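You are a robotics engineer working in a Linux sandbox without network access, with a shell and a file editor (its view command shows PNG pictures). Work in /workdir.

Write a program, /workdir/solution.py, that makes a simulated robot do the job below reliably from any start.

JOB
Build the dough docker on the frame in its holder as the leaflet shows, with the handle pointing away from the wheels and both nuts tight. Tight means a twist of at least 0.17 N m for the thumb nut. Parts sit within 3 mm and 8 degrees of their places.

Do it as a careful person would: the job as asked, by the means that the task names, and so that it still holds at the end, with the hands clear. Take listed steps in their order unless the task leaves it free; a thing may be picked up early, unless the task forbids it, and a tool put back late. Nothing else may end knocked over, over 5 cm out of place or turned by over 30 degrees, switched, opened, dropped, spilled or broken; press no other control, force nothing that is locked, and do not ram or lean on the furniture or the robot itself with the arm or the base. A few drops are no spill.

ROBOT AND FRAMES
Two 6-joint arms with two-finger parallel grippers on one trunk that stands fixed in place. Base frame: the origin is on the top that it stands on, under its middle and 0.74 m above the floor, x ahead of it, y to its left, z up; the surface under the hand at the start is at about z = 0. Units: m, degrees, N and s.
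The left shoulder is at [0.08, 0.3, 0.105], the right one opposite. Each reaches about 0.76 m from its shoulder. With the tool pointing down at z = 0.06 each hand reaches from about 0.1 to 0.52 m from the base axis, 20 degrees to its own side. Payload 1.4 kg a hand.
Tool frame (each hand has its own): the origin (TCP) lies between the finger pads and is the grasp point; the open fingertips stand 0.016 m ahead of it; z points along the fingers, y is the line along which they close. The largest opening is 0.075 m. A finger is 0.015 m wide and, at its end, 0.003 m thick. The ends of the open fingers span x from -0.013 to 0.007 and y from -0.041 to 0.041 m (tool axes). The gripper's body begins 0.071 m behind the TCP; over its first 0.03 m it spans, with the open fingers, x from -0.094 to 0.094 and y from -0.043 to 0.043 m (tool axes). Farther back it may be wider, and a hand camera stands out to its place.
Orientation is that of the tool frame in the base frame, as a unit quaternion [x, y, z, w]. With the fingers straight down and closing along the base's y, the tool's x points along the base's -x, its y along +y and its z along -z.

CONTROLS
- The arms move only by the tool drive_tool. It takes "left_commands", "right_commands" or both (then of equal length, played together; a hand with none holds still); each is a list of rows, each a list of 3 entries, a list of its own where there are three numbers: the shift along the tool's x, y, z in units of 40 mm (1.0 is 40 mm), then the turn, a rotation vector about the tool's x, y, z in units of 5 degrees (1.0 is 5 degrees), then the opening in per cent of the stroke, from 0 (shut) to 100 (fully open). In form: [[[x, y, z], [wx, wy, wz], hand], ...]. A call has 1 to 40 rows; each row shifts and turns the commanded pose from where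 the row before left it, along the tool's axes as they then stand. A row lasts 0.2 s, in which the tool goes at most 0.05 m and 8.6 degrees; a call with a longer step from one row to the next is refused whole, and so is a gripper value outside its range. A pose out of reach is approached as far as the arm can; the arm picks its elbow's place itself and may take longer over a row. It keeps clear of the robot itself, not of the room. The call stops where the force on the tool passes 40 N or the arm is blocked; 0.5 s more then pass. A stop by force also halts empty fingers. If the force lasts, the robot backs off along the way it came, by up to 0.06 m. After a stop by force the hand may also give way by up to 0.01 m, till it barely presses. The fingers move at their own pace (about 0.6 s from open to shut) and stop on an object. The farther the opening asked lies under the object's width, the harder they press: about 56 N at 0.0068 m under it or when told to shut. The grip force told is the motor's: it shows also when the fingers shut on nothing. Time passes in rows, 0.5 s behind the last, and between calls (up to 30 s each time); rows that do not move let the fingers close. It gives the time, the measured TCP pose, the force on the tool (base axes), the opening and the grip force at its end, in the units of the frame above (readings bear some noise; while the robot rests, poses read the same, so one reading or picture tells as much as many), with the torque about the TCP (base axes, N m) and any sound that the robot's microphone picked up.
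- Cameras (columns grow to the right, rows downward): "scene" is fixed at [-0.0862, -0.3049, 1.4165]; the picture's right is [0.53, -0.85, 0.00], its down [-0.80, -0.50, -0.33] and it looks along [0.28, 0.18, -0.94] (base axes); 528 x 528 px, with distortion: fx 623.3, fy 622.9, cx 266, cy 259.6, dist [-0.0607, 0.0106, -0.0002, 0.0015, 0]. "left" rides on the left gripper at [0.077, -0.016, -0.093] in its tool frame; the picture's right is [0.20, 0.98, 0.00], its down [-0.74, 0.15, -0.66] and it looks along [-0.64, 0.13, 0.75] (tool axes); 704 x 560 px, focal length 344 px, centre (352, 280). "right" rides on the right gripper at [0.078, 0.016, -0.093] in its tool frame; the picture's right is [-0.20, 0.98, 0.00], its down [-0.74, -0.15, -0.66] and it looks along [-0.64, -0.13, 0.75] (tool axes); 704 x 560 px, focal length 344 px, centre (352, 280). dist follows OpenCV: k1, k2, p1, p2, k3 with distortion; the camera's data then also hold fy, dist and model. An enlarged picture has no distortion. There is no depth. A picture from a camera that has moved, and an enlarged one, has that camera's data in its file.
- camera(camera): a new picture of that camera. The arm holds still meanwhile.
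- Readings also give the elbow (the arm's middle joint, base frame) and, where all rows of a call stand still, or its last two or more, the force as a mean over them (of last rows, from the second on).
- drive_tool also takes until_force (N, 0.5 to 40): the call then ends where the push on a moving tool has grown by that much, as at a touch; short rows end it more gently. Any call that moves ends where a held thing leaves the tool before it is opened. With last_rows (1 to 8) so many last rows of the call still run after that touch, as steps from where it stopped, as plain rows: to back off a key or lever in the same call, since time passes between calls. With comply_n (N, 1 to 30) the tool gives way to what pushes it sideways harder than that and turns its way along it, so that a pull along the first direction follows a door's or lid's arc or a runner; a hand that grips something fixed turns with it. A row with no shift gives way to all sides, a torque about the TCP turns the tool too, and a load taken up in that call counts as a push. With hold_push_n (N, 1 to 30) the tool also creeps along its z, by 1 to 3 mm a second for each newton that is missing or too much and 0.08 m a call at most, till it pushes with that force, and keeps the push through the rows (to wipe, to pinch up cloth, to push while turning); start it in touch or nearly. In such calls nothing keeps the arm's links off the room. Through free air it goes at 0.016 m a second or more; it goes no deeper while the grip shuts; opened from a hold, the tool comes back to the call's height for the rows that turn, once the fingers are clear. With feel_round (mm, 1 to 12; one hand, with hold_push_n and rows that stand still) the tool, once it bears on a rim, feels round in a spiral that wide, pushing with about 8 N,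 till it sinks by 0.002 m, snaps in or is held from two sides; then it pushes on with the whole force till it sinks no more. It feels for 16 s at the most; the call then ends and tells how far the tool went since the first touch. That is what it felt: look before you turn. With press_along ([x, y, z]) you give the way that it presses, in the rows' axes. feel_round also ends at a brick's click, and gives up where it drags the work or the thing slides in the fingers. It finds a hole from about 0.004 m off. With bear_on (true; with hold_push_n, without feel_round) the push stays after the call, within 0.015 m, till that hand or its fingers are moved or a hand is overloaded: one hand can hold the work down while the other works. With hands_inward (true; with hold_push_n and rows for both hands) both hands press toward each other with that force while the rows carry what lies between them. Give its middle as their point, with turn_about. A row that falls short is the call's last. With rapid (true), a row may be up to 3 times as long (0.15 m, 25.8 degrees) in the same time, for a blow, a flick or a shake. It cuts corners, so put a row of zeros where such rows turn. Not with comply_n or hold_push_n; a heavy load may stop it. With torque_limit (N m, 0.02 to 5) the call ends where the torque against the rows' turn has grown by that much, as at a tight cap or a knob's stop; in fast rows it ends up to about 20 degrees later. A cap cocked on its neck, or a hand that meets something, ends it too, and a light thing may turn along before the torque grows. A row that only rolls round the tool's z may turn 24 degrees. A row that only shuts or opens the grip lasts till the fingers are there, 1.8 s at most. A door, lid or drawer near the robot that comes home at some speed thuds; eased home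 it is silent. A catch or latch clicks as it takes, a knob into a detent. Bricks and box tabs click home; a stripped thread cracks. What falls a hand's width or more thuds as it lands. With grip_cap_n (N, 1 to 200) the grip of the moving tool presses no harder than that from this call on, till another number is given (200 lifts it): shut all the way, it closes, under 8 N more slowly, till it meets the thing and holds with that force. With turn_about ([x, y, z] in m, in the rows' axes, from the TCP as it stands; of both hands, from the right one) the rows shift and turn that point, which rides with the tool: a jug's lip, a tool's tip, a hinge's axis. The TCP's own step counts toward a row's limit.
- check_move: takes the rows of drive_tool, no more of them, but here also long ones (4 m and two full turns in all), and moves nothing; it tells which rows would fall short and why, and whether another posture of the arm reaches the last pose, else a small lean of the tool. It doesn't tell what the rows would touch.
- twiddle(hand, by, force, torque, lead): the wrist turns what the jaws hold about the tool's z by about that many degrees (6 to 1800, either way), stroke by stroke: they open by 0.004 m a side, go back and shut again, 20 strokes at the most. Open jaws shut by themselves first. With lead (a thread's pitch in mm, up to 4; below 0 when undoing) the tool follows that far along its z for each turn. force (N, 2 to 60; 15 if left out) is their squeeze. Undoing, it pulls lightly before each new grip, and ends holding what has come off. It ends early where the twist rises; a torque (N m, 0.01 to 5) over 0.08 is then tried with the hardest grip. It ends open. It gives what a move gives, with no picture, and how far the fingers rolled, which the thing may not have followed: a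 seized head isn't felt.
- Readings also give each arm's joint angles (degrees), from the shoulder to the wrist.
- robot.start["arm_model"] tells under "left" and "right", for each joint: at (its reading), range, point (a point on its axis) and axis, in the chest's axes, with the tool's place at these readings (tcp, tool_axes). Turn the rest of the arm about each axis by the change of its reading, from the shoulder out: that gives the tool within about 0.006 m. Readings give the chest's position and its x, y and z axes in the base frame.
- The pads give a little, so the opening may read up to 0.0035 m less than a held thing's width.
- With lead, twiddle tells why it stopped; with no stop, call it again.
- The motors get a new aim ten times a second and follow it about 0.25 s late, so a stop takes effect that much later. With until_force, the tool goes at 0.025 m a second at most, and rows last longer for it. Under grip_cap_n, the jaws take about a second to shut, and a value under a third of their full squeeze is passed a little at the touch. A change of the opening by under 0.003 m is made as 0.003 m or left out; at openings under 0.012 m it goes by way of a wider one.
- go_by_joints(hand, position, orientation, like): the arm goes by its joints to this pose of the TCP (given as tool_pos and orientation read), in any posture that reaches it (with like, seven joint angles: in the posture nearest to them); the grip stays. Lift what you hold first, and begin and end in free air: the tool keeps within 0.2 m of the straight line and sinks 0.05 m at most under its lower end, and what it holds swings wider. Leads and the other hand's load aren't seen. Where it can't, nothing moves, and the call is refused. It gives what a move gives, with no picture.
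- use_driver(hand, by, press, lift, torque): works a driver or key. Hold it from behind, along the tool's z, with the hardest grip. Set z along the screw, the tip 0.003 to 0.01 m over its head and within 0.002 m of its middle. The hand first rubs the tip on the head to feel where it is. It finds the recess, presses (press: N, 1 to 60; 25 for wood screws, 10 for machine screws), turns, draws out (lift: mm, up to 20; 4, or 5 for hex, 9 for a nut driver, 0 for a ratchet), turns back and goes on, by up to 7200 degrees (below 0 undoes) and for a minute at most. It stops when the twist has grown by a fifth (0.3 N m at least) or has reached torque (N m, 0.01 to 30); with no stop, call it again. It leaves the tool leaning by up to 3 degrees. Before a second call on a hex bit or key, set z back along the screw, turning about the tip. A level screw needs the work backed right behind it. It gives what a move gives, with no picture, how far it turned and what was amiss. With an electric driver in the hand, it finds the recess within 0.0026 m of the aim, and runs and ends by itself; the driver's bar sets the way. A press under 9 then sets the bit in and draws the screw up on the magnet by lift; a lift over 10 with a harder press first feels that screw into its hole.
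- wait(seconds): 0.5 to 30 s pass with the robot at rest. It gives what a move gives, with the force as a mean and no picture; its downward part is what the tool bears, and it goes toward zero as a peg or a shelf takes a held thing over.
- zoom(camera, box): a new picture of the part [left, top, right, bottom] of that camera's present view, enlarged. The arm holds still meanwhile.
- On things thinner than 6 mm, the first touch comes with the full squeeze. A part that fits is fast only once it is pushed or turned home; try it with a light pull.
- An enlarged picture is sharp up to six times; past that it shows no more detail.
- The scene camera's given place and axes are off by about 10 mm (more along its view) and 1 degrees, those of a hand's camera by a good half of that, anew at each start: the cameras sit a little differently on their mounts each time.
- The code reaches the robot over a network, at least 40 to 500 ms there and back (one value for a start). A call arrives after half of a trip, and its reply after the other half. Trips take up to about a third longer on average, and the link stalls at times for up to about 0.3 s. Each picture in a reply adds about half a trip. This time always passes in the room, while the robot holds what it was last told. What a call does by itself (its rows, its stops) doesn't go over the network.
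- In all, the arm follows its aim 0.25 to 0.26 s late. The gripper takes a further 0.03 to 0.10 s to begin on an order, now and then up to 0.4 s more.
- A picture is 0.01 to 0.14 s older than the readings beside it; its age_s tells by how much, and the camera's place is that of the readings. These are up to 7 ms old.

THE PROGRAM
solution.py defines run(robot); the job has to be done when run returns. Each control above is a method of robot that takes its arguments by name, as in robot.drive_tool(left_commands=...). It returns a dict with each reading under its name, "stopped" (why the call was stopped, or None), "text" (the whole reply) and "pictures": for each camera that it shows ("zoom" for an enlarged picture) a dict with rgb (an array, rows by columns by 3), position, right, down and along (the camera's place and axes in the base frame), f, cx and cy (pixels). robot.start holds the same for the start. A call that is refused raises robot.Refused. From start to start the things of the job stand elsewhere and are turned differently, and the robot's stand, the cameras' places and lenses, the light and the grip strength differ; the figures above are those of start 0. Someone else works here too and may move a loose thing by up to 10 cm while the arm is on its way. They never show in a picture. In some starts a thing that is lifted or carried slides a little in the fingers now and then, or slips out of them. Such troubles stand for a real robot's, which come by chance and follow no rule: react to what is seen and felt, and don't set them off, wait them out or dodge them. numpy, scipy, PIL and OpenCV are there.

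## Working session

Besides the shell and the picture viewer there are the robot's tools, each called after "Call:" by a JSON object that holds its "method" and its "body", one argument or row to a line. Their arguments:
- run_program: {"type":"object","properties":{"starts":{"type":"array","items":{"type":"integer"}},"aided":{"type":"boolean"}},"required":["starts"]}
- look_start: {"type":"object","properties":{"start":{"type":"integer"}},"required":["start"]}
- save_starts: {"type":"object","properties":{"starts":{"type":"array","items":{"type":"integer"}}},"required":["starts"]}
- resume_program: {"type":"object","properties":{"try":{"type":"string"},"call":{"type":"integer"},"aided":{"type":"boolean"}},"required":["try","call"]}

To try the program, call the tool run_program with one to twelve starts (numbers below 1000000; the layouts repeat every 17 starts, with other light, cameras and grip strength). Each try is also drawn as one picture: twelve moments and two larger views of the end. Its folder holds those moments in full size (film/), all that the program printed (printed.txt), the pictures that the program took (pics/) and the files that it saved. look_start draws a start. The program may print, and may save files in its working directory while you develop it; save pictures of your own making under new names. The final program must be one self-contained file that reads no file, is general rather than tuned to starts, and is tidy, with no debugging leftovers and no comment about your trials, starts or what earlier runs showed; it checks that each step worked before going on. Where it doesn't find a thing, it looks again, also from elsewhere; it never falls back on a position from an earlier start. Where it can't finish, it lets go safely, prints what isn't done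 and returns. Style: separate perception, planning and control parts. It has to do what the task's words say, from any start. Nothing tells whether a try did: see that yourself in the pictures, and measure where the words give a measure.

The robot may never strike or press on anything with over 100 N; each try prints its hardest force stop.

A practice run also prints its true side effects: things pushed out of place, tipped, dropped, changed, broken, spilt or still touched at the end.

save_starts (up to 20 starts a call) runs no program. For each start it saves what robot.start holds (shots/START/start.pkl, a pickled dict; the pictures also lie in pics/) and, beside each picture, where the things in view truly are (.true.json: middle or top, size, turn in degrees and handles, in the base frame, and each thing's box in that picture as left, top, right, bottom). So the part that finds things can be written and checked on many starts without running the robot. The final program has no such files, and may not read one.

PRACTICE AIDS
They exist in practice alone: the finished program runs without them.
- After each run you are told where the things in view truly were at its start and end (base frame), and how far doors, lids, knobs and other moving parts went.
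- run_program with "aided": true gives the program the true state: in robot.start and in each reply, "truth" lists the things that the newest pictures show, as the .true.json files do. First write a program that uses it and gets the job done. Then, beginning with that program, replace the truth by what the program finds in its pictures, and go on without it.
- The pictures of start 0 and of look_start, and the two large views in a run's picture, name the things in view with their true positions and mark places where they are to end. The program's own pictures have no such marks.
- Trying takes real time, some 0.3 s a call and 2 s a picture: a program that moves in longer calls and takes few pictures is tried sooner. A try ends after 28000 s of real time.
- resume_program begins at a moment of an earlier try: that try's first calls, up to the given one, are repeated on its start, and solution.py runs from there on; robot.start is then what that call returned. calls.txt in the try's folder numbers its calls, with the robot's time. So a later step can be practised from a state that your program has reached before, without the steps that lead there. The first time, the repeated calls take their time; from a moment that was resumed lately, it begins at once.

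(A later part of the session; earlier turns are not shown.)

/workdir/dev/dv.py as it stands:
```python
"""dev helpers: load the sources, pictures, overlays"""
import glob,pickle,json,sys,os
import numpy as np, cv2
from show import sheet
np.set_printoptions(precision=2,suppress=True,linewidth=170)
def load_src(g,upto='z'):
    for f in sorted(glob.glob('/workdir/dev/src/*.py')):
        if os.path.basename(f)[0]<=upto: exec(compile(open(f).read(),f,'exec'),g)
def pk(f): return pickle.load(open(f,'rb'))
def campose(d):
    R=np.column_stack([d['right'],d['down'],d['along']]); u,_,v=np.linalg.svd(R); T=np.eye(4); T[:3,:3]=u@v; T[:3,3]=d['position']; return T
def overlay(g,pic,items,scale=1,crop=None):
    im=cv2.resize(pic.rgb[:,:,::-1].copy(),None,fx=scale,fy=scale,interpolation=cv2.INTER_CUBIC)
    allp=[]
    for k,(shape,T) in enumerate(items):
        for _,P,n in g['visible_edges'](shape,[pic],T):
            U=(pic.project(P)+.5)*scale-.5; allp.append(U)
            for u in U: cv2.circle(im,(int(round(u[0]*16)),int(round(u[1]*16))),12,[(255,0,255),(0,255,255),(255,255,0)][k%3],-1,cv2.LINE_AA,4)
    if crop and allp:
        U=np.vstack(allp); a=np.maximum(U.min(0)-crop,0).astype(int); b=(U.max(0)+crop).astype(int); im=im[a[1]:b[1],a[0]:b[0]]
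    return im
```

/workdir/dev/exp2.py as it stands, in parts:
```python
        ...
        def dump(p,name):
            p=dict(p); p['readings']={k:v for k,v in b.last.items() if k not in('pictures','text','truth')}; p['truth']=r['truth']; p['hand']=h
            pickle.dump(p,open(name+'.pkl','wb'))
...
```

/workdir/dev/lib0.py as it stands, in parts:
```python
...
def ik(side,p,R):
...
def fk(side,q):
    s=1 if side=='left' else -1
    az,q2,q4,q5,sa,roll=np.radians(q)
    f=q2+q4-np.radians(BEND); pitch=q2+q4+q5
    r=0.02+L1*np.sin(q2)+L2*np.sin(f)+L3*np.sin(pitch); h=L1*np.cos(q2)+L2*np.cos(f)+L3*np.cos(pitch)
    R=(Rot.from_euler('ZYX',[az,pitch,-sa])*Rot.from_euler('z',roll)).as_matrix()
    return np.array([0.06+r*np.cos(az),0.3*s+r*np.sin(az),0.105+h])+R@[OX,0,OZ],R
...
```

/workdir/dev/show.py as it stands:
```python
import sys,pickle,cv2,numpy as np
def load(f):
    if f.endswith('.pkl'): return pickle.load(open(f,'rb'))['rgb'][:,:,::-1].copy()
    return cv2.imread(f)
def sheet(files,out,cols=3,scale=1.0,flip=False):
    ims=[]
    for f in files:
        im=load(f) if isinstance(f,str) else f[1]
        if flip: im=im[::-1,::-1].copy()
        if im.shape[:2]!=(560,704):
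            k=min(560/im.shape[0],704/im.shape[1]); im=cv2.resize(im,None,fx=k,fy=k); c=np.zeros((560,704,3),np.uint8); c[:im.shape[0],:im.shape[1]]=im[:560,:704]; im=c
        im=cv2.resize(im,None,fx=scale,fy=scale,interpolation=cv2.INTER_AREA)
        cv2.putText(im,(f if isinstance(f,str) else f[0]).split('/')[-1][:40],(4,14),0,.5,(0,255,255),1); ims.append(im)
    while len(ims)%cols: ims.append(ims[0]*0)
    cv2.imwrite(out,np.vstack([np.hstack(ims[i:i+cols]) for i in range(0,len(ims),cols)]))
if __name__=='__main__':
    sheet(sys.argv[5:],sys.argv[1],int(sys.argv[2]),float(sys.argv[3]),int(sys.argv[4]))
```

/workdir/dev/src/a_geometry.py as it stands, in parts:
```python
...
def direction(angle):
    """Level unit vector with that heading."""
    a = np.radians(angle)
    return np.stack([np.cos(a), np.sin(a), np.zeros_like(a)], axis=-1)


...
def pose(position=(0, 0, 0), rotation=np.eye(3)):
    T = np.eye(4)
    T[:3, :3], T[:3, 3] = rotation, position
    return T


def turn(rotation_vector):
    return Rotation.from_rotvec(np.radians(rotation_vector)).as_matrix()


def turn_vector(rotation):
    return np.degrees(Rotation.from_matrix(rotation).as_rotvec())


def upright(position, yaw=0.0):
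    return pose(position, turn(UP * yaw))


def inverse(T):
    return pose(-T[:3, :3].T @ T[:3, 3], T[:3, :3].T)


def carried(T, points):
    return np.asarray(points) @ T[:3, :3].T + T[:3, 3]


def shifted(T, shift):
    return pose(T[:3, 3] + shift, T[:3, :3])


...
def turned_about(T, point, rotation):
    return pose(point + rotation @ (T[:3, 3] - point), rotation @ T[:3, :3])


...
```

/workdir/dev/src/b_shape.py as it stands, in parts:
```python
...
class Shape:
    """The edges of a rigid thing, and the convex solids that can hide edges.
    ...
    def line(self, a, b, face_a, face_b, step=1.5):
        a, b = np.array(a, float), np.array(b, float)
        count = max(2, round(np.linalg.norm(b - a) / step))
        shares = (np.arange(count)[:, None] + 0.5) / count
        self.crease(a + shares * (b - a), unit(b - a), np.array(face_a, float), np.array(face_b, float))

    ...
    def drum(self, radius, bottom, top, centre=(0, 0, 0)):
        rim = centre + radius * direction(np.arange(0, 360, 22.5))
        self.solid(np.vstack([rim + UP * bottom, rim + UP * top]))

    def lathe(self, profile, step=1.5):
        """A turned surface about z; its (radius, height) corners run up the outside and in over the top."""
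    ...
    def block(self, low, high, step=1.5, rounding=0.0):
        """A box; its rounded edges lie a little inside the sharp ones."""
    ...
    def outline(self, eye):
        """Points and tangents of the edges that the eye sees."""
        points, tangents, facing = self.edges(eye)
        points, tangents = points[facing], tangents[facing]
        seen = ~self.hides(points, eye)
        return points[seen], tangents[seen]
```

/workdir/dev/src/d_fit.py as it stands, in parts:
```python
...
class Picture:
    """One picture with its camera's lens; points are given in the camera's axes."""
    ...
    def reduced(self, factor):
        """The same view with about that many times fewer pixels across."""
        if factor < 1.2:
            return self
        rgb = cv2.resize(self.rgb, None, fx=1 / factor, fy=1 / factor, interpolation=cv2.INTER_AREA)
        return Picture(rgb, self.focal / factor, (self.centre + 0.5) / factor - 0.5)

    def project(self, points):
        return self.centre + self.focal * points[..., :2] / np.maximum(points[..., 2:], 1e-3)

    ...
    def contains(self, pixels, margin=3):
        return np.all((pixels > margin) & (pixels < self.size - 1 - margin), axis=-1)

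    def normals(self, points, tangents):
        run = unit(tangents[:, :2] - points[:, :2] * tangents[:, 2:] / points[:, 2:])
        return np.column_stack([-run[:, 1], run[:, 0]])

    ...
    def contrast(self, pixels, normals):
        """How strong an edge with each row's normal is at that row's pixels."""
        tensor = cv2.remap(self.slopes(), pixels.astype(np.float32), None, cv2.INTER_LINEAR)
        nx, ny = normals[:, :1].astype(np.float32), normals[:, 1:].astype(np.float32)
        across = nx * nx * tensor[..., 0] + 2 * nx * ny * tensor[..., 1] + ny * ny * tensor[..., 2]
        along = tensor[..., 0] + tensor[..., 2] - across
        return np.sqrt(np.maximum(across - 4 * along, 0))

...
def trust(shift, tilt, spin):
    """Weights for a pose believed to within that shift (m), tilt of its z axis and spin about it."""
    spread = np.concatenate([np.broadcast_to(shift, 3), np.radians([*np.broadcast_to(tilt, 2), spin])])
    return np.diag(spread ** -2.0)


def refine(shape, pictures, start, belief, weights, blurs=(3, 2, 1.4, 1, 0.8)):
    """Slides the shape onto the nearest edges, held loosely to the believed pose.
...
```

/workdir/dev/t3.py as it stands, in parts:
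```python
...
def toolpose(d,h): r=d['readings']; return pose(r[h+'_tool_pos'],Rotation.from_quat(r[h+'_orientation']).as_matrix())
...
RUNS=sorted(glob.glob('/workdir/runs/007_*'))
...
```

View /tmp/a.png

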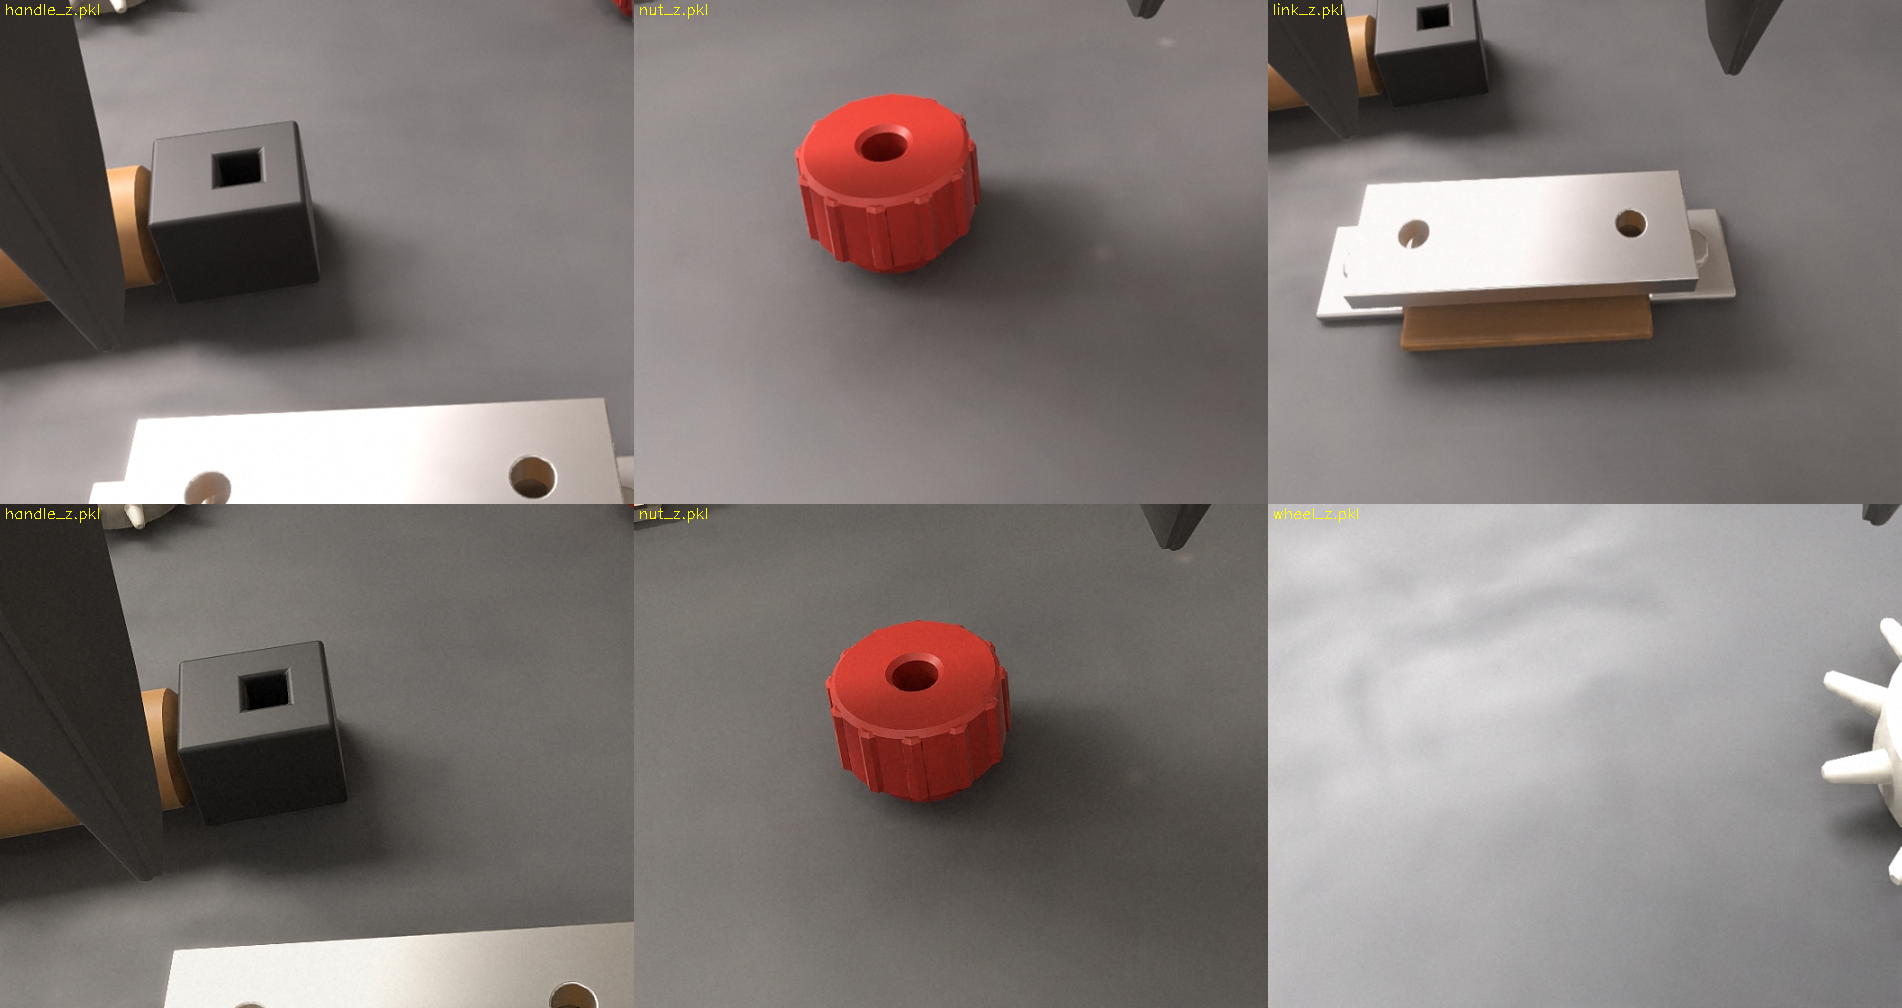

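```bash
cd /workdir/dev; cat > t4.py <<'EOF'
from t3 import *
from t1 import tube,wheel,calib
import t2
def frame(gap,pr,pc,sq,sc,sh,sr,top,tc,hx,hy,hz,px,py,pz,th,tr):
    s=Shape()
    s.block((-hx,-hy,0),(hx,hy,hz),3,1)
    X,Y,Z=np.eye(3)
    for k in (-1,1):
        s.line((-px,k*py,pz),(px,k*py,pz),Z,Z,2); s.line((k*px,-py,pz),(k*px,py,pz),Z,Z,2)
    a=Shape(); a.lathe([(pr,pz),(pr,sh-pc),(pr-pc,sh),(sr,sh),(sr,sh+.1)],1.5); a.drum(pr,pz,sh-pc)
    b=Shape(); b.lathe([(tr,th+.01),(tr,top-tc),(tr-tc,top),(0,top)],.8); b.rod((0,0,sh+.5),(0,0,th),sr,sr,.8); b.drum(sr,sh,top-tc)
    s.add(a,pose((-gap/2e3,0,0))).add(b,pose((-gap/2e3,0,0))).add(b,pose((gap/2e3,0,0)))
    s.block((gap/2-sq,-sq,pz),(gap/2+sq,sq,sh),1.5,sc)
    return s
def nut(r,h,b,ci,co,cr,ch,rib,rw,rt):
    s=Shape(); s.lathe([(0,0),(cr,0),(cr,ch)],1); s.lathe([(r,h-co-1),(r,h-co),(r-co,h),(b+ci,h),(b,h-ci),(b,0)],.8); s.drum(r,ch,h-co)
    s.lathe([(cr,ch),(r,ch),(r,ch+1)],1)
    s.rod((0,0,ch+1),(0,0,h-1.5),rib,rib,.8)
    return s
DIM={'docker wheel':(wheel,dict(r=17.95,h=14,b=6.25,co=.8,ci=.8,tip=28.2,r0=2.46,r1=1.47)),
 'spacer ring':(tube,dict(r=11.45,h=10,b=6.3,co=.8,ci=.8)),
 'long sleeve':(tube,dict(r=11.4,h=43,b=5.95,co=.8,ci=.8)),
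 'thumb nut':(nut,dict(r=11.3,h=17,b=2.8,ci=.8,co=.6,cr=7.5,ch=4.5,rib=11.8,rw=1,rt=1)),
 'top link':(t2.link,dict(gap=52,hx=40,hy=14,h=8,b=3.5,rx=28,ry=16,rz=12)),
 'docker handle':(t2.handle,dict(x0=13,x1=16,hy=13,h=26,q=4.3,c=.8,wr=12.5,end=125,wc=2)),
 'docker frame':(frame,dict(gap=52,pr=6,pc=1.2,sq=4,sc=.5,sh=133,sr=2.7,top=150,tc=.9,hx=64.5,hy=39,hz=20,px=40,py=14,pz=21,th=141,tr=2.9))}
SH={k:f(**d) for k,(f,d) in DIM.items()}
def world(t):
    c=np.array(t['centre']); c[2]=0 if t['name']!='top link' else .012
    if t['name']=='docker handle': c=c-direction(float(t['yaw']))*.056
    return upright(c,t['yaw'])
def scene(truth):
    s=Shape(); n=0
    for t in truth:
        if t['name'] in SH: s.add(SH[t['name']],world(t)); n+=1
    return s,n
if __name__=='__main__':
    out=[]
    for r in RUNS:
      for h in ('left','right'):
        last=None
        for f in [f'{r}/{h}_{k}.pkl' for k in ['s0','s1','s2','s3','s4','s5','t0','t1','t2','f0','f1','f2','f3','f4','f5']]:
            if not os.path.exists(f): continue
            d=pk(f); S,n=scene(d['truth'])
            if n<2: continue
            C=campose(d); tcp=toolpose(d,h)[:3,3]; pic=Picture.of(d); sm=pic.reduced(2)
            P,Tn=S.outline(C[:3,3]); k=max(1,len(P)//400); P,Tn=P[::k],Tn[::k]
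            best=[]
            for rx,ry,rz in itertools.product(np.arange(-9,9.1,1.5),np.arange(-9,9.1,1.5),(-4,-2,0,2,4)):
                Ci=inverse(turned_about(C,tcp,turn(np.array([rx,ry,rz])))); p=carried(Ci,P); u=sm.project(p); m=sm.contains(u)&(p[:,2]>.03)
                if m.sum()<20: continue
                sh=np.stack(np.meshgrid(*[np.arange(-6,7,1.5)]*2),-1).reshape(-1,2)
                c=sm.contrast(u[m][:,None]+sh,sm.normals(p[m],Tn[m]@Ci[:3,:3].T)); sc=(c/(1.5+c)).sum(0)/(m.sum()+30); j=sc.argmax()
                best.append((sc[j],pose(rotation=turn(np.degrees([-sh[j][1]/sm.focal,sh[j][0]/sm.focal,0])))@Ci))
            best.sort(key=lambda b:-b[0]); fits=[]
            O=pose(carried(C,[0,0,.25])); S2=Shape().add(S,inverse(O))
            for _,T in best[:4]:
                T=T@O; T=refine(S2,[sm],T,T,trust(.02,5,5),(3,2,1.5,1,1)).pose
                fits.append(refine(S2,[pic],T,T,trust(.02,5,5),(2,1.5,1,1,.8)))
            if not fits: continue
            b=max(fits,key=lambda f:f.support); Ct=O@inverse(b.pose)
            E=Ct@inverse(C)
            print(f[14:],n,'sup %.2f'%b.support,b.count,'rot',turn_vector(E[:3,:3]),'tcp',(carried(E,tcp)-tcp)*1e3,flush=True)
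            out.append(dict(f=f,h=h,run=r,n=n,sup=b.support,count=b.count,C=C,Ct=Ct,tool=toolpose(d,h),q=d['readings'][h+'_joint angles']))
    pickle.dump(out,open('campose.pkl','wb'))
EOF
export OMP_NUM_THREADS=1; time python3 t4.py > /tmp/t4.txt; wc -l /tmp/t4.txt; head -60 /tmp/t4.txt
```

```text
296 /tmp/t4.txt
007_start0/left_s0.pkl 16 sup 0.67 364 rot [ 3.   -2.82  1.74] tcp [-2.3  -8.68 10.39]
007_start0/left_s1.pkl 16 sup 0.64 1908 rot [ 2.24 -2.67  0.69] tcp [ 0.78 -1.81  6.62]
007_start0/left_s2.pkl 16 sup 0.47 5185 rot [ 1.92 -1.52  0.4 ] tcp [-5.49  3.53  7.47]
007_start0/left_s3.pkl 16 sup 0.34 4918 rot [ 0.85 -3.11  0.51] tcp [-2.14  0.69  9.02]
007_start0/left_s4.pkl 16 sup 0.62 4541 rot [ 0.61 -4.13  0.85] tcp [-1.75 -7.26  6.33]
007_start0/left_s5.pkl 16 sup 0.37 4719 rot [-0.58 -3.93  0.84] tcp [ -4.81 -10.73   6.4 ]
007_start0/left_t0.pkl 16 sup 0.58 3545 rot [ 1.67 -1.28  0.83] tcp [-6.7   2.37  5.75]
007_start0/left_t2.pkl 15 sup 0.67 677 rot [ 1.19 -3.2   1.51] tcp [ 1.92 -4.92 11.48]
007_start0/left_f0.pkl 16 sup 0.61 3205 rot [ 0.24 -3.82  1.34] tcp [-5.77 -8.28  7.94]
007_start0/left_f1.pkl 16 sup 0.67 2089 rot [-0.17 -3.2   1.79] tcp [-6.58 -6.8   8.71]
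007_start0/left_f2.pkl 16 sup 0.64 1312 rot [-0.25 -2.87  1.75] tcp [-9.79 -7.97  8.93]
007_start0/left_f3.pkl 15 sup 0.63 332 rot [-0.14 -4.16  1.78] tcp [ -7.11 -12.1    9.49]
007_start0/left_f4.pkl 16 sup 0.65 2040 rot [ 0.5  -2.46  1.54] tcp [-6.66 -2.92  5.48]
007_start0/left_f5.pkl 16 sup 0.66 672 rot [-0.75 -2.41  2.13] tcp [-10.19  -4.02   9.95]
007_start0/right_s0.pkl 16 sup 0.65 1466 rot [ 2.17  5.35 -1.  ] tcp [-8.53  0.57 -3.6 ]
007_start0/right_s1.pkl 16 sup 0.61 1973 rot [ 2.33  5.07 -1.16] tcp [-5.62  0.77  3.56]
007_start0/right_s2.pkl 15 sup 0.41 4525 rot [ 5.34  3.32 -1.32] tcp [ 4.8   8.33 -1.95]
007_start0/right_s3.pkl 16 sup 0.33 4891 rot [ 0.62  5.57 -1.19] tcp [  4.72 -12.14   1.76]
007_start0/right_s4.pkl 16 sup 0.23 4247 rot [-4.17  1.43 -0.94] tcp [ -4.82 -14.58   8.82]
007_start0/right_s5.pkl 16 sup 0.23 4597 rot [-10.67   2.27  -2.51] tcp [12.6  -8.54  1.3 ]
007_start0/right_t0.pkl 16 sup 0.51 3385 rot [ 4.92  4.68 -0.99] tcp [-1.91  6.11 -4.89]
007_start0/right_t1.pkl 15 sup 0.65 763 rot [ 4.48  5.21 -0.86] tcp [ -5.16   1.73 -10.77]
007_start0/right_t2.pkl 16 sup 0.38 856 rot [ 2.22  7.43 -2.26] tcp [-4.36  1.44 -3.74]
007_start0/right_f0.pkl 16 sup 0.58 3229 rot [-2.76  5.01 -1.11] tcp [ -1.61 -23.02  -3.18]
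007_start0/right_f1.pkl 15 sup 0.61 2225 rot [-2.83  5.16 -0.75] tcp [ -1.64 -23.51 -10.97]
007_start0/right_f2.pkl 15 sup 0.37 1448 rot [-5.87  9.23 -2.77] tcp [  1.1  -19.77   0.64]
007_start0/right_f3.pkl 15 sup 0.26 2538 rot [-4.72  7.14 -0.61] tcp [11.55 13.99 -6.39]
007_start0/right_f4.pkl 16 sup 0.37 1436 rot [-3.01  5.28 -0.39] tcp [-8.1  -7.67 -1.99]
007_start0/right_f5.pkl 15 sup 0.43 657 rot [-7.28 10.74 -1.86] tcp [  5.94 -12.24   0.99]
007_start11/left_s0.pkl 16 sup 0.59 390 rot [ 1.1  -3.33  1.57] tcp [ 4.55 -7.18  6.56]
007_start11/left_s1.pkl 16 sup 0.59 1038 rot [ 1.11 -4.14  1.51] tcp [ 2.83 -3.42  3.03]
007_start11/left_s2.pkl 16 sup 0.41 4640 rot [ 2.56 -4.11  1.54] tcp [-7.37  3.74  4.61]
007_start11/left_s3.pkl 16 sup 0.21 5251 rot [-1.12 -2.65  0.52] tcp [-3.09 -0.97  7.68]
007_start11/left_s4.pkl 16 sup 0.54 4951 rot [-1.7  -3.63  1.87] tcp [ -5.91 -15.49   0.18]
007_start11/left_s5.pkl 16 sup 0.32 4933 rot [-2.98 -2.64  1.84] tcp [-13.26 -18.04  -2.25]
007_start11/left_t0.pkl 15 sup 0.41 3136 rot [ 1.58 -3.27  1.49] tcp [-5.31  1.56  7.21]
007_start11/left_t1.pkl 15 sup 0.60 1333 rot [ 1.14 -2.79  1.69] tcp [-4.56  1.51  6.78]
007_start11/left_t2.pkl 16 sup 0.56 244 rot [-0.94 -3.77  2.01] tcp [ 3.86 -3.68 10.04]
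007_start11/left_f0.pkl 16 sup 0.57 2935 rot [-2.18 -2.78  1.6 ] tcp [ -8.02 -16.64   4.3 ]
007_start11/left_f1.pkl 16 sup 0.61 2235 rot [-2.36 -2.43  1.31] tcp [-10.45 -15.58   8.88]
007_start11/left_f2.pkl 16 sup 0.38 1703 rot [-4.56 -1.98 -0.89] tcp [-2.68 -2.2   4.  ]
007_start11/left_f3.pkl 16 sup 0.61 616 rot [-3.14 -2.45  1.3 ] tcp [ -6.78 -13.74   8.13]
007_start11/left_f4.pkl 16 sup 0.44 2068 rot [-0.98 -1.16  0.  ] tcp [-6.84 -5.44 13.01]
007_start11/left_f5.pkl 16 sup 0.33 1106 rot [-3.19 -1.84 -1.5 ] tcp [-1.15 -1.83 12.64]
007_start11/right_s0.pkl 16 sup 0.71 1716 rot [ 0.56 -0.55  1.14] tcp [-3.96  0.79 -1.31]
007_start11/right_s1.pkl 16 sup 0.62 2124 rot [ 1.12 -0.98  1.1 ] tcp [-3.12  0.49 -2.98]
007_start11/right_s2.pkl 15 sup 0.41 4109 rot [ 1.18 -2.04  0.98] tcp [ 0.73 -4.48 -3.13]
007_start11/right_s3.pkl 16 sup 0.37 4480 rot [ 1.54 -1.07  0.71] tcp [-1.26 -0.42 -2.98]
007_start11/right_s4.pkl 16 sup 0.59 4866 rot [ 0.42 -0.25  0.7 ] tcp [-5.39 -0.6  -3.48]
007_start11/right_s5.pkl 16 sup 0.47 4029 rot [ 0.07 -0.26  0.54] tcp [-6.04  0.28 -5.17]
007_start11/right_t0.pkl 16 sup 0.50 3408 rot [ 0.6  -1.99  0.83] tcp [-1.   -1.05 -1.65]
007_start11/right_t1.pkl 15 sup 0.57 1342 rot [ 0.42 -1.23  0.83] tcp [-2.45 -2.84 -0.93]
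007_start11/right_t2.pkl 16 sup 0.57 1179 rot [0.61 0.5  0.79] tcp [-3.24  1.47 -2.83]
007_start11/right_f0.pkl 16 sup 0.64 3508 rot [ 0.08 -0.43  1.14] tcp [-5.5   1.53 -3.07]
007_start11/right_f1.pkl 15 sup 0.65 1941 rot [-0.46 -0.39  1.16] tcp [-4.81  1.42 -3.71]
007_start11/right_f2.pkl 14 sup 0.66 1081 rot [-0.54 -0.34  1.22] tcp [-4.89  0.99 -3.69]
007_start11/right_f3.pkl 14 sup 0.60 1740 rot [ 0.17 -1.13  0.83] tcp [-3.22  0.92 -2.06]
007_start11/right_f4.pkl 16 sup 0.65 1706 rot [-0.48  0.57  0.88] tcp [-4.15  1.12 -5.39]
007_start11/right_f5.pkl 15 sup 0.66 639 rot [-0.68 -0.57  0.98] tcp [-4.96  1.44 -3.52]
007_start13/left_s0.pkl 16 sup 0.16 227 rot [-3.95 -0.62 -0.26] tcp [-23.91  -3.06   3.21]
real	7m23.413s
user	7m19.308s
sys	0m1.369s
```

```bash
cd /workdir/dev; cat > t5.py <<'EOF'
from dv import *
load_src(globals())
import lib0
from scipy.optimize import least_squares
O=pk('campose.pkl')
def fkT(h,q):
    p,R=lib0.fk(h,q); return pose(p,R)
def model(o,x,mode):
    h=o['h']; q=o['q6']
    dq=x[:6].copy()
    az,q2,q4,q5,sa,roll=np.radians(q); f=q2+q4-np.radians(13.75); pt=q2+q4+q5
    if mode>=1:
        t3=np.sin(pt)*np.cos(sa)*.15; t2_=t3+.25*np.sin(f)*1.3; t1_=t2_+.26*np.sin(q2)*1.8
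        dq[1]+=x[15]*t1_; dq[2]+=x[16]*t2_; dq[3]+=x[17]*t3; dq[4]+=x[18]*np.sin(sa)*-np.cos(pt)*.15
    if mode>=2: dq+=x[19:25]*(q-[0,20,80,60,0,0])/100
    T=shifted(fkT(h,q+dq),x[6:9]*1e-3)
    return T@inverse(fkT(h,q))@o['C']@pose(x[9:12]*1e-3,turn(x[12:15]))
def res(x,G,mode):
    r=[]
    for o in G:
        C=model(o,x,mode); w=min(1,o['count']/1500)**.5
        P=carried(o['Ct'],[0,0,.22]); E=C@inverse(o['Ct'])
        r+=[*((carried(E,P)-P)*1e3/1.0*w),*(turn_vector(E[:3,:3])/.3*w)]
    return np.r_[r,x[:6]/5,x[6:9]/30,x[9:12]/4,x[12:15]/.5,x[15:19]/5,x[19:]/2]
if __name__=='__main__':
  for o in O: o['q6']=lib0.ik(o['h'],o['tool'][:3,3],o['tool'][:3,:3])
  for mode in (0,1,2):
    for r in sorted({o['run'] for o in O}):
        for h in ('left','right'):
            G=[o for o in O if o['run']==r and o['h']==h and o['sup']>.5]
            if len(G)<6: continue
            s=least_squares(res,np.zeros(25),args=(G,mode),loss='soft_l1')
            e=s.fun[:-25].reshape(-1,6)
            print(r[-7:],h[0],len(G),'rms %.2f %.2f'%(np.median(np.linalg.norm(e[:,:3],axis=1)),.3*np.median(np.linalg.norm(e[:,3:],axis=1))),s.x[:6].round(1),s.x[6:9].round(0),s.x[9:12].round(0),s.x[12:15].round(1),s.x[15:19].round(1) if mode else '',s.x[19:].round(1) if mode>1 else '')
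    print()
EOF
export OMP_NUM_THREADS=1; time python3 t5.py
```

```text
_start0 l 11 rms 0.87 0.40 [-1.   0.1 -0.3 -1.5  2.5 -1.3] [-7. -1. -0.] [-4.  2. -5.] [-1.2  0.1  0.2]  
_start0 r 6 rms 0.64 0.47 [-0.4 -0.4 -0.   6.8  1.1  0.8] [ 27.  -3. -11.] [-2.  2. -9.] [-0.8  0.1  0.2]  
start11 l 8 rms 1.09 0.31 [-0.2  0.8 -0.5 -3.4  0.1 -1.9] [-18.   3.   2.] [-7.  1.  0.] [-0.5  0.3  0.5]  
start11 r 12 rms 0.90 0.42 [-0.2  0.5 -0.9  0.4  1.4 -1.2] [-5. -1. -4.] [ 1. -2. -1.] [-0.4 -0.4 -0.4]  
start13 l 9 rms 1.28 0.50 [-0.1  1.1 -0.3  3.2  1.8 -5. ] [11.  1.  0.] [ 4. -3.  1.] [-0.3  0.1 -0.1]  
start13 r 11 rms 1.19 0.59 [-1.   0.6 -1.2 -0.4  3.4 -0.9] [-9. -1. -3.] [ 1.  0. -1.] [-0.7 -0.3 -0.4]  
start14 l 12 rms 1.15 0.41 [ 0.1  0.2 -0.1  1.6 -0.5 -0.4] [ 7.  1. -2.] [-7.  6.  2.] [-0.2  0.2  0.3]  
start14 r 7 rms 0.43 0.21 [ 0.3 -0.9  3.   1.6 -0.1 -1.4] [19.  0.  5.] [-1. -1.  3.] [0.6 0.1 0.1]  
start15 l 10 rms 0.67 0.46 [-1.1 -0.1 -0.4  1.5  3.2 -1.5] [ 6.  0. -4.] [-3. -2.  5.] [ 0.4 -0.3 -0.1]  
start15 r 9 rms 0.77 0.40 [-0.1  0.3 -0.5  0.   0.2  2. ] [-1. -0. -1.] [ 7. -7.  0.] [0.1 0.3 0.1]  
start16 l 9 rms 0.74 0.37 [-0.1  0.3 -2.   2.   0.1  1.7] [-0.  0. -7.] [-1. -1. -9.] [ 0.3 -0.   0.1]  
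start16 r 9 rms 0.81 0.28 [ 0.1 -0.1  0.5  0.6 -0.1  1.9] [ 2. -1.  1.] [0. 2. 4.] [ 0.1 -0.6 -0.4]  
_start2 l 10 rms 0.91 0.24 [-0.1  0.7  0.5 -3.6 -0.8  0.1] [-14.   5.   6.] [ 1.  1. -2.] [-0.4  0.3  0.2]  
_start2 r 11 rms 0.66 0.34 [ 0.5 -0.1 -0.1  1.8 -1.9  2.8] [ 5. -1. -5.] [ 8. -2.  4.] [-0.3 -0.1 -0.2]  
_start5 l 9 rms 0.94 0.42 [-0.3  0.5  0.1 -2.2  0.6  1.3] [-8.  0.  3.] [-1.  4.  3.] [ 0.2 -0.3 -0.1]  
_start5 r 11 rms 1.12 0.46 [ 0.6  0.  -0.1  1.9 -0.7 -0.1] [ 8. -0. -3.] [ 4.  1. 11.] [-0.6  0.1 -0.1]  
_start7 l 9 rms 1.30 0.31 [-0.4  0.6 -1.1  1.4  1.8 -1.8] [ 2. -2. -4.] [-0. -2.  1.] [-0.5 -0.  -0.1]  
_start7 r 9 rms 0.77 0.19 [ 0.4  0.1 -0.8 -2.5 -1.1  4.3] [-13.  -1.  -4.] [ -2.  -1. -15.] [ 0.3 -0.2 -0.1]  
_start9 l 10 rms 1.29 0.31 [ 0.8  0.6 -2.2  1.6 -1.4  3.9] [-5. -4. -9.] [ -2.   1. -14.] [-0.3  0.2  0.4]  
_start9 r 10 rms 0.66 0.47 [-0.  -0.1  0.3  3.4  1.   4.1] [14. -5. -5.] [1. 0. 5.] [-0.4  0.2  0.2]  

_start0 l 11 rms 0.59 0.31 [-0.9 -1.  -0.2 -2.1  2.6 -1.3] [-7. -2.  0.] [-4.  2. -4.] [-0.7  0.1  0.3] [1.3 1.2 2.  0.2] 
_start0 r 6 rms 0.71 0.46 [-0.5 -0.4 -0.2  6.8  1.   0.8] [ 26.  -2. -11.] [-2.  1. -8.] [-0.8  0.1  0.2] [0.1 0.1 3.1 0.6] 
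start11 l 8 rms 1.02 0.29 [-0.3 -0.3 -0.2 -3.7  0.3 -1.9] [-18.   3.   1.] [-7.  2.  1.] [-0.4  0.3  0.4] [ 1.3  0.   1.5 -0.2] 
start11 r 12 rms 0.60 0.41 [-0.3  0.  -1.   0.   1.3 -1.2] [-5. -1. -3.] [ 1. -2. -0.] [-0.3 -0.4 -0.4] [0.6 0.6 3.  0.4] 
start13 l 9 rms 1.29 0.40 [-0.1  0.3 -0.9  2.9  1.9 -5. ] [11.  1.  0.] [ 3. -4.  2.] [ 0.   0.  -0.1] [0.7 2.1 1.  0.9] 
start13 r 11 rms 0.99 0.44 [-1.1 -0.3 -0.7 -1.1  3.2 -1. ] [-9. -0. -2.] [ 1. -0.  0.] [-0.6 -0.2 -0.3] [ 1.3 -0.6  9.1 -0.5] 
start14 l 12 rms 0.67 0.33 [ 0.1 -1.1 -0.3  1.3 -0.4 -0.4] [ 7.  1. -2.] [-7.  6.  3.] [0.  0.1 0.3] [1.7 1.4 2.2 0.3] 
start14 r 7 rms 0.44 0.15 [ 0.2 -1.9  2.5  1.8  0.1 -1.5] [18.  1.  3.] [-1. -0.  4.] [ 0.7 -0.   0. ] [ 2.1  1.  -0.6 -0.2] 
start15 l 10 rms 0.62 0.36 [-1.1 -0.9 -0.4  1.4  3.2 -1.5] [ 6.  0. -4.] [-3. -1.  6.] [ 0.5 -0.2 -0.1] [ 1.4  0.9  0.1 -0.9] 
start15 r 9 rms 0.54 0.26 [ 0.  -1.2  0.  -0.1  0.1  2. ] [-1. -0. -2.] [ 7. -6.  2.] [0.2 0.2 0.1] [ 1.5  0.3  1.  -2.6] 
start16 l 9 rms 0.72 0.25 [-0.1 -0.2 -2.6  1.9  0.2  1.7] [-0.  0. -7.] [-1. -2. -8.] [ 0.4 -0.   0. ] [ 0.4  2.2  2.8 -3.7] 
start16 r 9 rms 0.77 0.30 [-0.  -0.3 -0.7  0.9 -0.1  1.8] [ 1. -0. -0.] [-0.  2.  6.] [ 0.1 -0.5 -0.3] [ 0.2  1.8  3.6 -1.7] 
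_start2 l 10 rms 0.66 0.25 [-0.1 -0.3  0.2 -3.6 -0.7  0.1] [-14.   5.   6.] [ 1.  1. -1.] [-0.3  0.2  0.1] [ 1.3  1.6  1.3 -2.4] 
_start2 r 11 rms 0.56 0.30 [ 0.5 -0.8 -0.8  1.8 -2.   2.7] [ 5. -1. -5.] [ 8. -2.  5.] [-0.2 -0.1 -0.2] [ 1.4  1.8  0.6 -0.9] 
_start5 l 9 rms 0.90 0.33 [-0.3 -1.   0.9 -2.6  0.5  1.3] [-7. -0.  4.] [-2.  3.  4.] [ 0.2 -0.2 -0.1] [ 1.6 -0.3  4.7 -2.3] 
_start5 r 11 rms 0.95 0.32 [ 0.5 -1.4  0.1  1.5 -0.7 -0.2] [ 8. -0. -3.] [ 5.  1. 13.] [-0.4  0.  -0.1] [ 1.7  1.1  2.8 -1.8] 
_start7 l 9 rms 1.03 0.29 [-0.5 -1.5 -0.7  0.7  1.8 -1.8] [ 2. -2. -4.] [-0. -1.  3.] [-0.1  0.   0. ] [2.1 1.6 1.5 0.1] 
_start7 r 9 rms 0.75 0.15 [ 0.4 -0.9 -0.6 -2.7 -1.1  4.3] [-13.  -1.  -3.] [ -1.  -2. -14.] [ 0.4 -0.2 -0.1] [ 1.4  0.5  1.9 -2.6] 
_start9 l 10 rms 1.04 0.32 [ 0.8 -0.2 -2.5  1.4 -1.3  3.9] [-6. -5. -9.] [ -2.   1. -13.] [-0.2  0.1  0.3] [ 1.1  0.9  3.8 -0.6] 
_start9 r 10 rms 0.75 0.42 [-0.1 -1.4  0.4  2.9  0.9  4.1] [14. -5. -5.] [1. 1. 5.] [0.  0.2 0.2] [1.6 1.2 0.5 0.3] 

_start0 l 11 rms 0.61 0.31 [-0.9 -0.7 -0.1 -1.7  2.6 -1.3] [-6. -2.  0.] [-4.  1. -4.] [-0.7  0.2  0.3] [0.5 0.8 0.5 0.3] [ 0.1  0.5 -0.2 -0.8 -0.2  0.3]
_start0 r 6 rms 0.56 0.39 [-0.7 -0.1 -1.8  8.   1.3  0.6] [ 25.  -3. -15.] [-1.  0. -8.] [-0.5 -0.   0. ] [ 0.1 -0.4  2.1  1. ] [-0.2  0.4  1.  -1.3  0.5 -0.2]
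start11 l 8 rms 1.03 0.24 [-0.2 -0.3  0.1 -3.2  0.2 -1.9] [-17.   2.   1.] [-7.  1.  1.] [-0.2  0.3  0.5] [ 1.  -1.2 -0.4  0.4] [ 0.2  0.2 -0.3 -1.3  0.4 -0.1]
start11 r 12 rms 0.60 0.43 [-0.3 -0.3 -0.4 -0.1  1.3 -1.2] [-3. -0. -2.] [ 1. -3.  0.] [-0.4 -0.4 -0.4] [0.5 0.6 2.4 0.6] [ 0.4 -0.2 -0.4 -0.1 -0.3  0.2]
start13 l 9 rms 1.26 0.39 [ 0.2 -0.6 -0.3  3.6  2.  -5.1] [13. -1. -2.] [ 3. -4.  2.] [-0.1  0.  -0.2] [ 1.5  0.7 -1.3  0.7] [ 0.8 -0.7 -0.5 -0.8 -0.2  0.7]
start13 r 11 rms 1.01 0.49 [-1.1 -0.4  0.  -1.5  3.2 -1. ] [-7. -0. -0.] [ 1. -1. -0.] [-0.4 -0.2 -0.3] [0.6 0.1 5.  0.7] [ 0.4  0.2 -0.8 -0.9  0.1 -0.3]
start14 l 12 rms 0.67 0.32 [ 0.1 -0.7  0.2  0.8 -0.4 -0.4] [7. 1. 2.] [-7.  4.  4.] [-0.1  0.1  0.3] [0.7 2.  1.7 0.3] [-0.  -0.1 -0.7 -0.3 -0.4  0.2]
start14 r 7 rms 0.49 0.15 [ 0.2 -1.7  2.3  2.1  0.1 -1.5] [19.  1.  3.] [-1.  0.  4.] [ 0.4 -0.   0. ] [ 1.8  1.4  0.  -0.7] [ 0.1  0.3 -0.1  0.3 -0.4  0.5]
start15 l 10 rms 0.49 0.33 [-1.2 -0.4 -1.1  2.   3.2 -1.5] [ 4.  1. -6.] [-3. -1.  7.] [ 0.3 -0.3 -0.1] [ 1.4 -0.3 -0.4 -0.5] [-0.5  0.3  1.2 -0.2 -0.5 -0.1]
start15 r 9 rms 0.49 0.22 [ 0.1 -1.2 -0.1 -0.2  0.1  2. ] [-1. -1. -2.] [ 7. -6.  2.] [0.3 0.2 0.1] [ 1.4  0.7  0.6 -0.6] [-0.1 -0.  -0.1 -0.1 -0.6 -0.9]
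start16 l 9 rms 0.60 0.28 [ 0.  -0.5 -1.9  2.6  0.1  1.7] [ 1. -0. -6.] [-1. -3. -7.] [-0.  -0.1  0. ] [ 0.8  0.   0.6 -1.5] [ 0.3 -0.5 -0.2 -1.1 -1.3  0.8]
start16 r 9 rms 0.75 0.29 [-0.1 -0.2 -1.1  3.  -0.1  1.8] [ 3.  0. -7.] [-0.  1.  6.] [-0.  -0.5 -0.3] [ 0.3 -1.6  0.6 -0.8] [ 0.5  0.7  0.7 -1.9 -0.6  0.5]
_start2 l 10 rms 0.63 0.20 [ 0.  -0.5  0.3 -3.  -0.7  0.1] [-13.   4.   5.] [1. 0. 0.] [-0.6  0.2  0.1] [ 1.2  0.7  0.3 -0.3] [ 0.4 -0.1 -0.3 -0.6 -1.   0.5]
_start2 r 11 rms 0.75 0.26 [ 0.7 -0.6 -1.7  1.9 -1.9  2.7] [ 2. -2. -6.] [ 8. -2.  5.] [-0.1 -0.1 -0.3] [ 2.3  1.5 -0.4  0.5] [-0.9 -0.2  0.8 -0.1 -0.  -0.7]
_start5 l 9 rms 0.79 0.38 [-0.1 -0.9  1.3 -2.7  0.5  1.4] [-5. -1.  6.] [-2.  2.  5.] [ 0.2 -0.2 -0.1] [ 0.4  0.5  2.7 -0.8] [ 0.5  0.4 -0.7 -0.6 -0.6 -0. ]
_start5 r 11 rms 1.11 0.33 [ 0.5 -0.8 -0.6  2.5 -0.7 -0.2] [ 8. -0. -6.] [ 5.  1. 12.] [-0.2  0.  -0.1] [ 1.2 -0.5  0.1  0.3] [-0.1  0.9  0.5 -1.3 -0.1 -0.5]
_start7 l 9 rms 1.03 0.35 [-0.4 -1.5 -0.8  1.4  1.8 -1.8] [ 4. -3. -7.] [-1. -1.  2.] [-0.1  0.1  0.1] [2.  0.8 0.3 0.3] [ 0.4  0.4  0.1 -0.6  0.2 -0.2]
_start7 r 9 rms 0.72 0.15 [ 0.5 -0.4 -0.8 -2.1 -1.1  4.3] [-13.  -2.  -3.] [ -1.  -2. -13.] [ 0.1 -0.1 -0. ] [ 1.  -0.1  1.4 -1.2] [-0.2  0.5  0.4 -0.4 -1.1  0.6]
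_start9 l 10 rms 0.95 0.31 [ 0.9  0.2 -2.6  1.7 -1.2  4. ] [ -4.  -5. -10.] [ -2.   0. -13.] [-0.3  0.1  0.3] [0.  1.6 2.8 0.3] [ 0.4  0.9 -0.2 -0.3 -0.3  0.3]
_start9 r 10 rms 0.70 0.40 [-0.1 -1.2  0.8  2.8  0.9  4.1] [15. -5. -3.] [ 1. -1.  6.] [-0.   0.2  0.2] [ 0.9  1.1 -1.1  0.1] [ 0.1 -0.1 -0.5 -0.7 -0.3  0.2]

real	0m29.796s
user	0m29.535s
sys	0m0.059s
```

```bash
cd /workdir
ls runs/003_start0 runs/004_start0; head -c 2500 runs/003_start0/printed.txt; echo; head -20 runs/007_start11/calls.txt; grep -h STOP runs/*/log.txt runs/*/printed.txt | sort | uniq -c
```

```text
runs/003_start0:
calls.txt
film
film.png
pics
printed.txt
solution.py

runs/004_start0:
film
film.png
pics
printed.txt
solution.py
/workdir/runs/003_start0 ['.link', 'solution.py', 'printed.txt', 'pics'] 2 ['Refused', 'start']
0.9s [] None 0.8 [0.3958, 0.2968, 0.1092] [0.0, 1.0, -0.002, -0.01] [0.8, 0.2, 0.9] 0.075
clock: 0.8
left_tool_pos: [0.3958, 0.2968, 0.1092]
left_orientation: [0.0, 1.0, -0.002, -0.01]
left_wrist_force: [0.8, 0.2, 0.9]
left_mean force: [0.49, -0.16, 0.05]
left_wrist_torque: [0.01, -0.01, 0.0]
left_width: 0.075
left_grip_force: 0.1
left_joint angles: [0.4, 25.1, 0.0, 77.6, 78.4, 89.8, 0.4]
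left_elbow: [0.1917, 0.2991, 0.344]
right_tool_pos: [0.3979, -0.2955, 0.1285]
right_orientation: [-0.001, 1.0, 0.003, 0.001]
right_wrist_force: [-0.6, 0.8, 0.2]
right_mean force: [0.01, 0.15, 0.03]
right_wrist_torque: [0.02, 0.01, 0.02]
right_width: 0.075
right_grip_force: 0.0
right_joint angles: [0.5, 24.7, 0.0, 73.6, 81.6, 89.6, 0.4]
right_elbow: [0.19, -0.2991, 0.3449]
left joints allow a turn about the tool's z of: [120.0, -120.0]
chest position: [0.0001, -0.0, 0.1051]
chest axes: [[1.0, 0.0, 0.0], [0.0, 1.0, 0.0], [0.0, 0.0, 1.0]]
dict_keys(['stopped', 'text', 'clock', 'left_tool_pos', 'left_orientation', 'left_wrist_force', 'left_mean force', 'left_wrist_torque', 'left_width', 'left_grip_force', 'left_joint angles', 'left_elbow', 'right_tool_pos', 'right_orientation', 'right_wrist_force', 'right_mean force', 'right_wrist_torque', 'right_width', 'right_grip_force', 'right_joint angles', 'right_elbow', "left joints allow a turn about the tool's z of", 'chest position', 'chest axes', 'truth', 'pictures'])
0.9s [] None 1.6 [0.3958, 0.2968, 0.1092] [0.0, 1.0, -0.002, -0.01] [0.4, -0.8, -0.2] 0.075
0.8s [] None 2.4 [0.3958, 0.2968, 0.1092] [0.0, 1.0, -0.002, -0.01] [0.2, 0.1, 0.0] 0.075
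0.9s [] None 3.2 [0.3958, 0.3346, 0.1097] [-0.002, 1.0, -0.002, -0.009] [-3.0, -0.3, -2.0] 0.075
0.9s [] None 4.0 [0.3963, 0.2963, 0.1083] [0.0, 1.0, -0.002, -0.01] [5.2, -0.1, 1.6] 0.075
0.9s [] None 4.8 [0.396, 0.2962, 0.1079] [0.001, 1.0, -0.002, -0.011] [1.4, -1.3, 0.8] 0.075
1.0s [] None 5.6 [0.3956, 0.2968, 0.1077] [0.0, 1.0, -0.002, -0.012] [1.6, -1.6, 0.7] 0.075
1.8s [] None 6.4 [0.3955, 0.2981, 0.1078] [-0.001, 1.0, -0.002, -0.012] [2.8, -0.6, 1.2] 0.075
1.0s [] None 7.2 [0.3955, 0.2992, 0.1072] [-0.002, 1.0, -0.002, -0.011] [2.0, -0.1, 1.2] 0.075
0.8s [] None 8.0 [0.3955, 0.2993, 0.1072] [-0.002, 1.0, -0.002, -0.011] [2.2, -0.9, 0.8] 0.075
1.1s [] None 8.8 [0.3952, 0.2992, 0.1072] [-0.002, 1.0, -0.002, -0.012] [2.8, -0.6, 1.4] 0.075
1.1s [] None 9.6 [0.3951, 0.2988, 0.1075] [-0.001, 1.
1 1.0 s drive_tool
2 1.2 s camera
3 1.4 s zoom
4 3.0 s drive_tool
5 3.1 s camera
6 3.4 s zoom
7 4.7 s drive_tool
8 4.9 s camera
9 5.1 s zoom
10 6.5 s drive_tool
11 6.7 s camera
12 8.0 s drive_tool
13 8.2 s camera
14 10.5 s drive_tool
15 10.6 s camera
16 12.6 s drive_tool
17 12.7 s camera
18 15.0 s drive_tool
19 15.2 s camera
20 16.7 s drive_tool
      2 STOP stopped in row 5 (left hand): the arm was blocked (forearm on something outside); the commanded pose is now the measured one
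```

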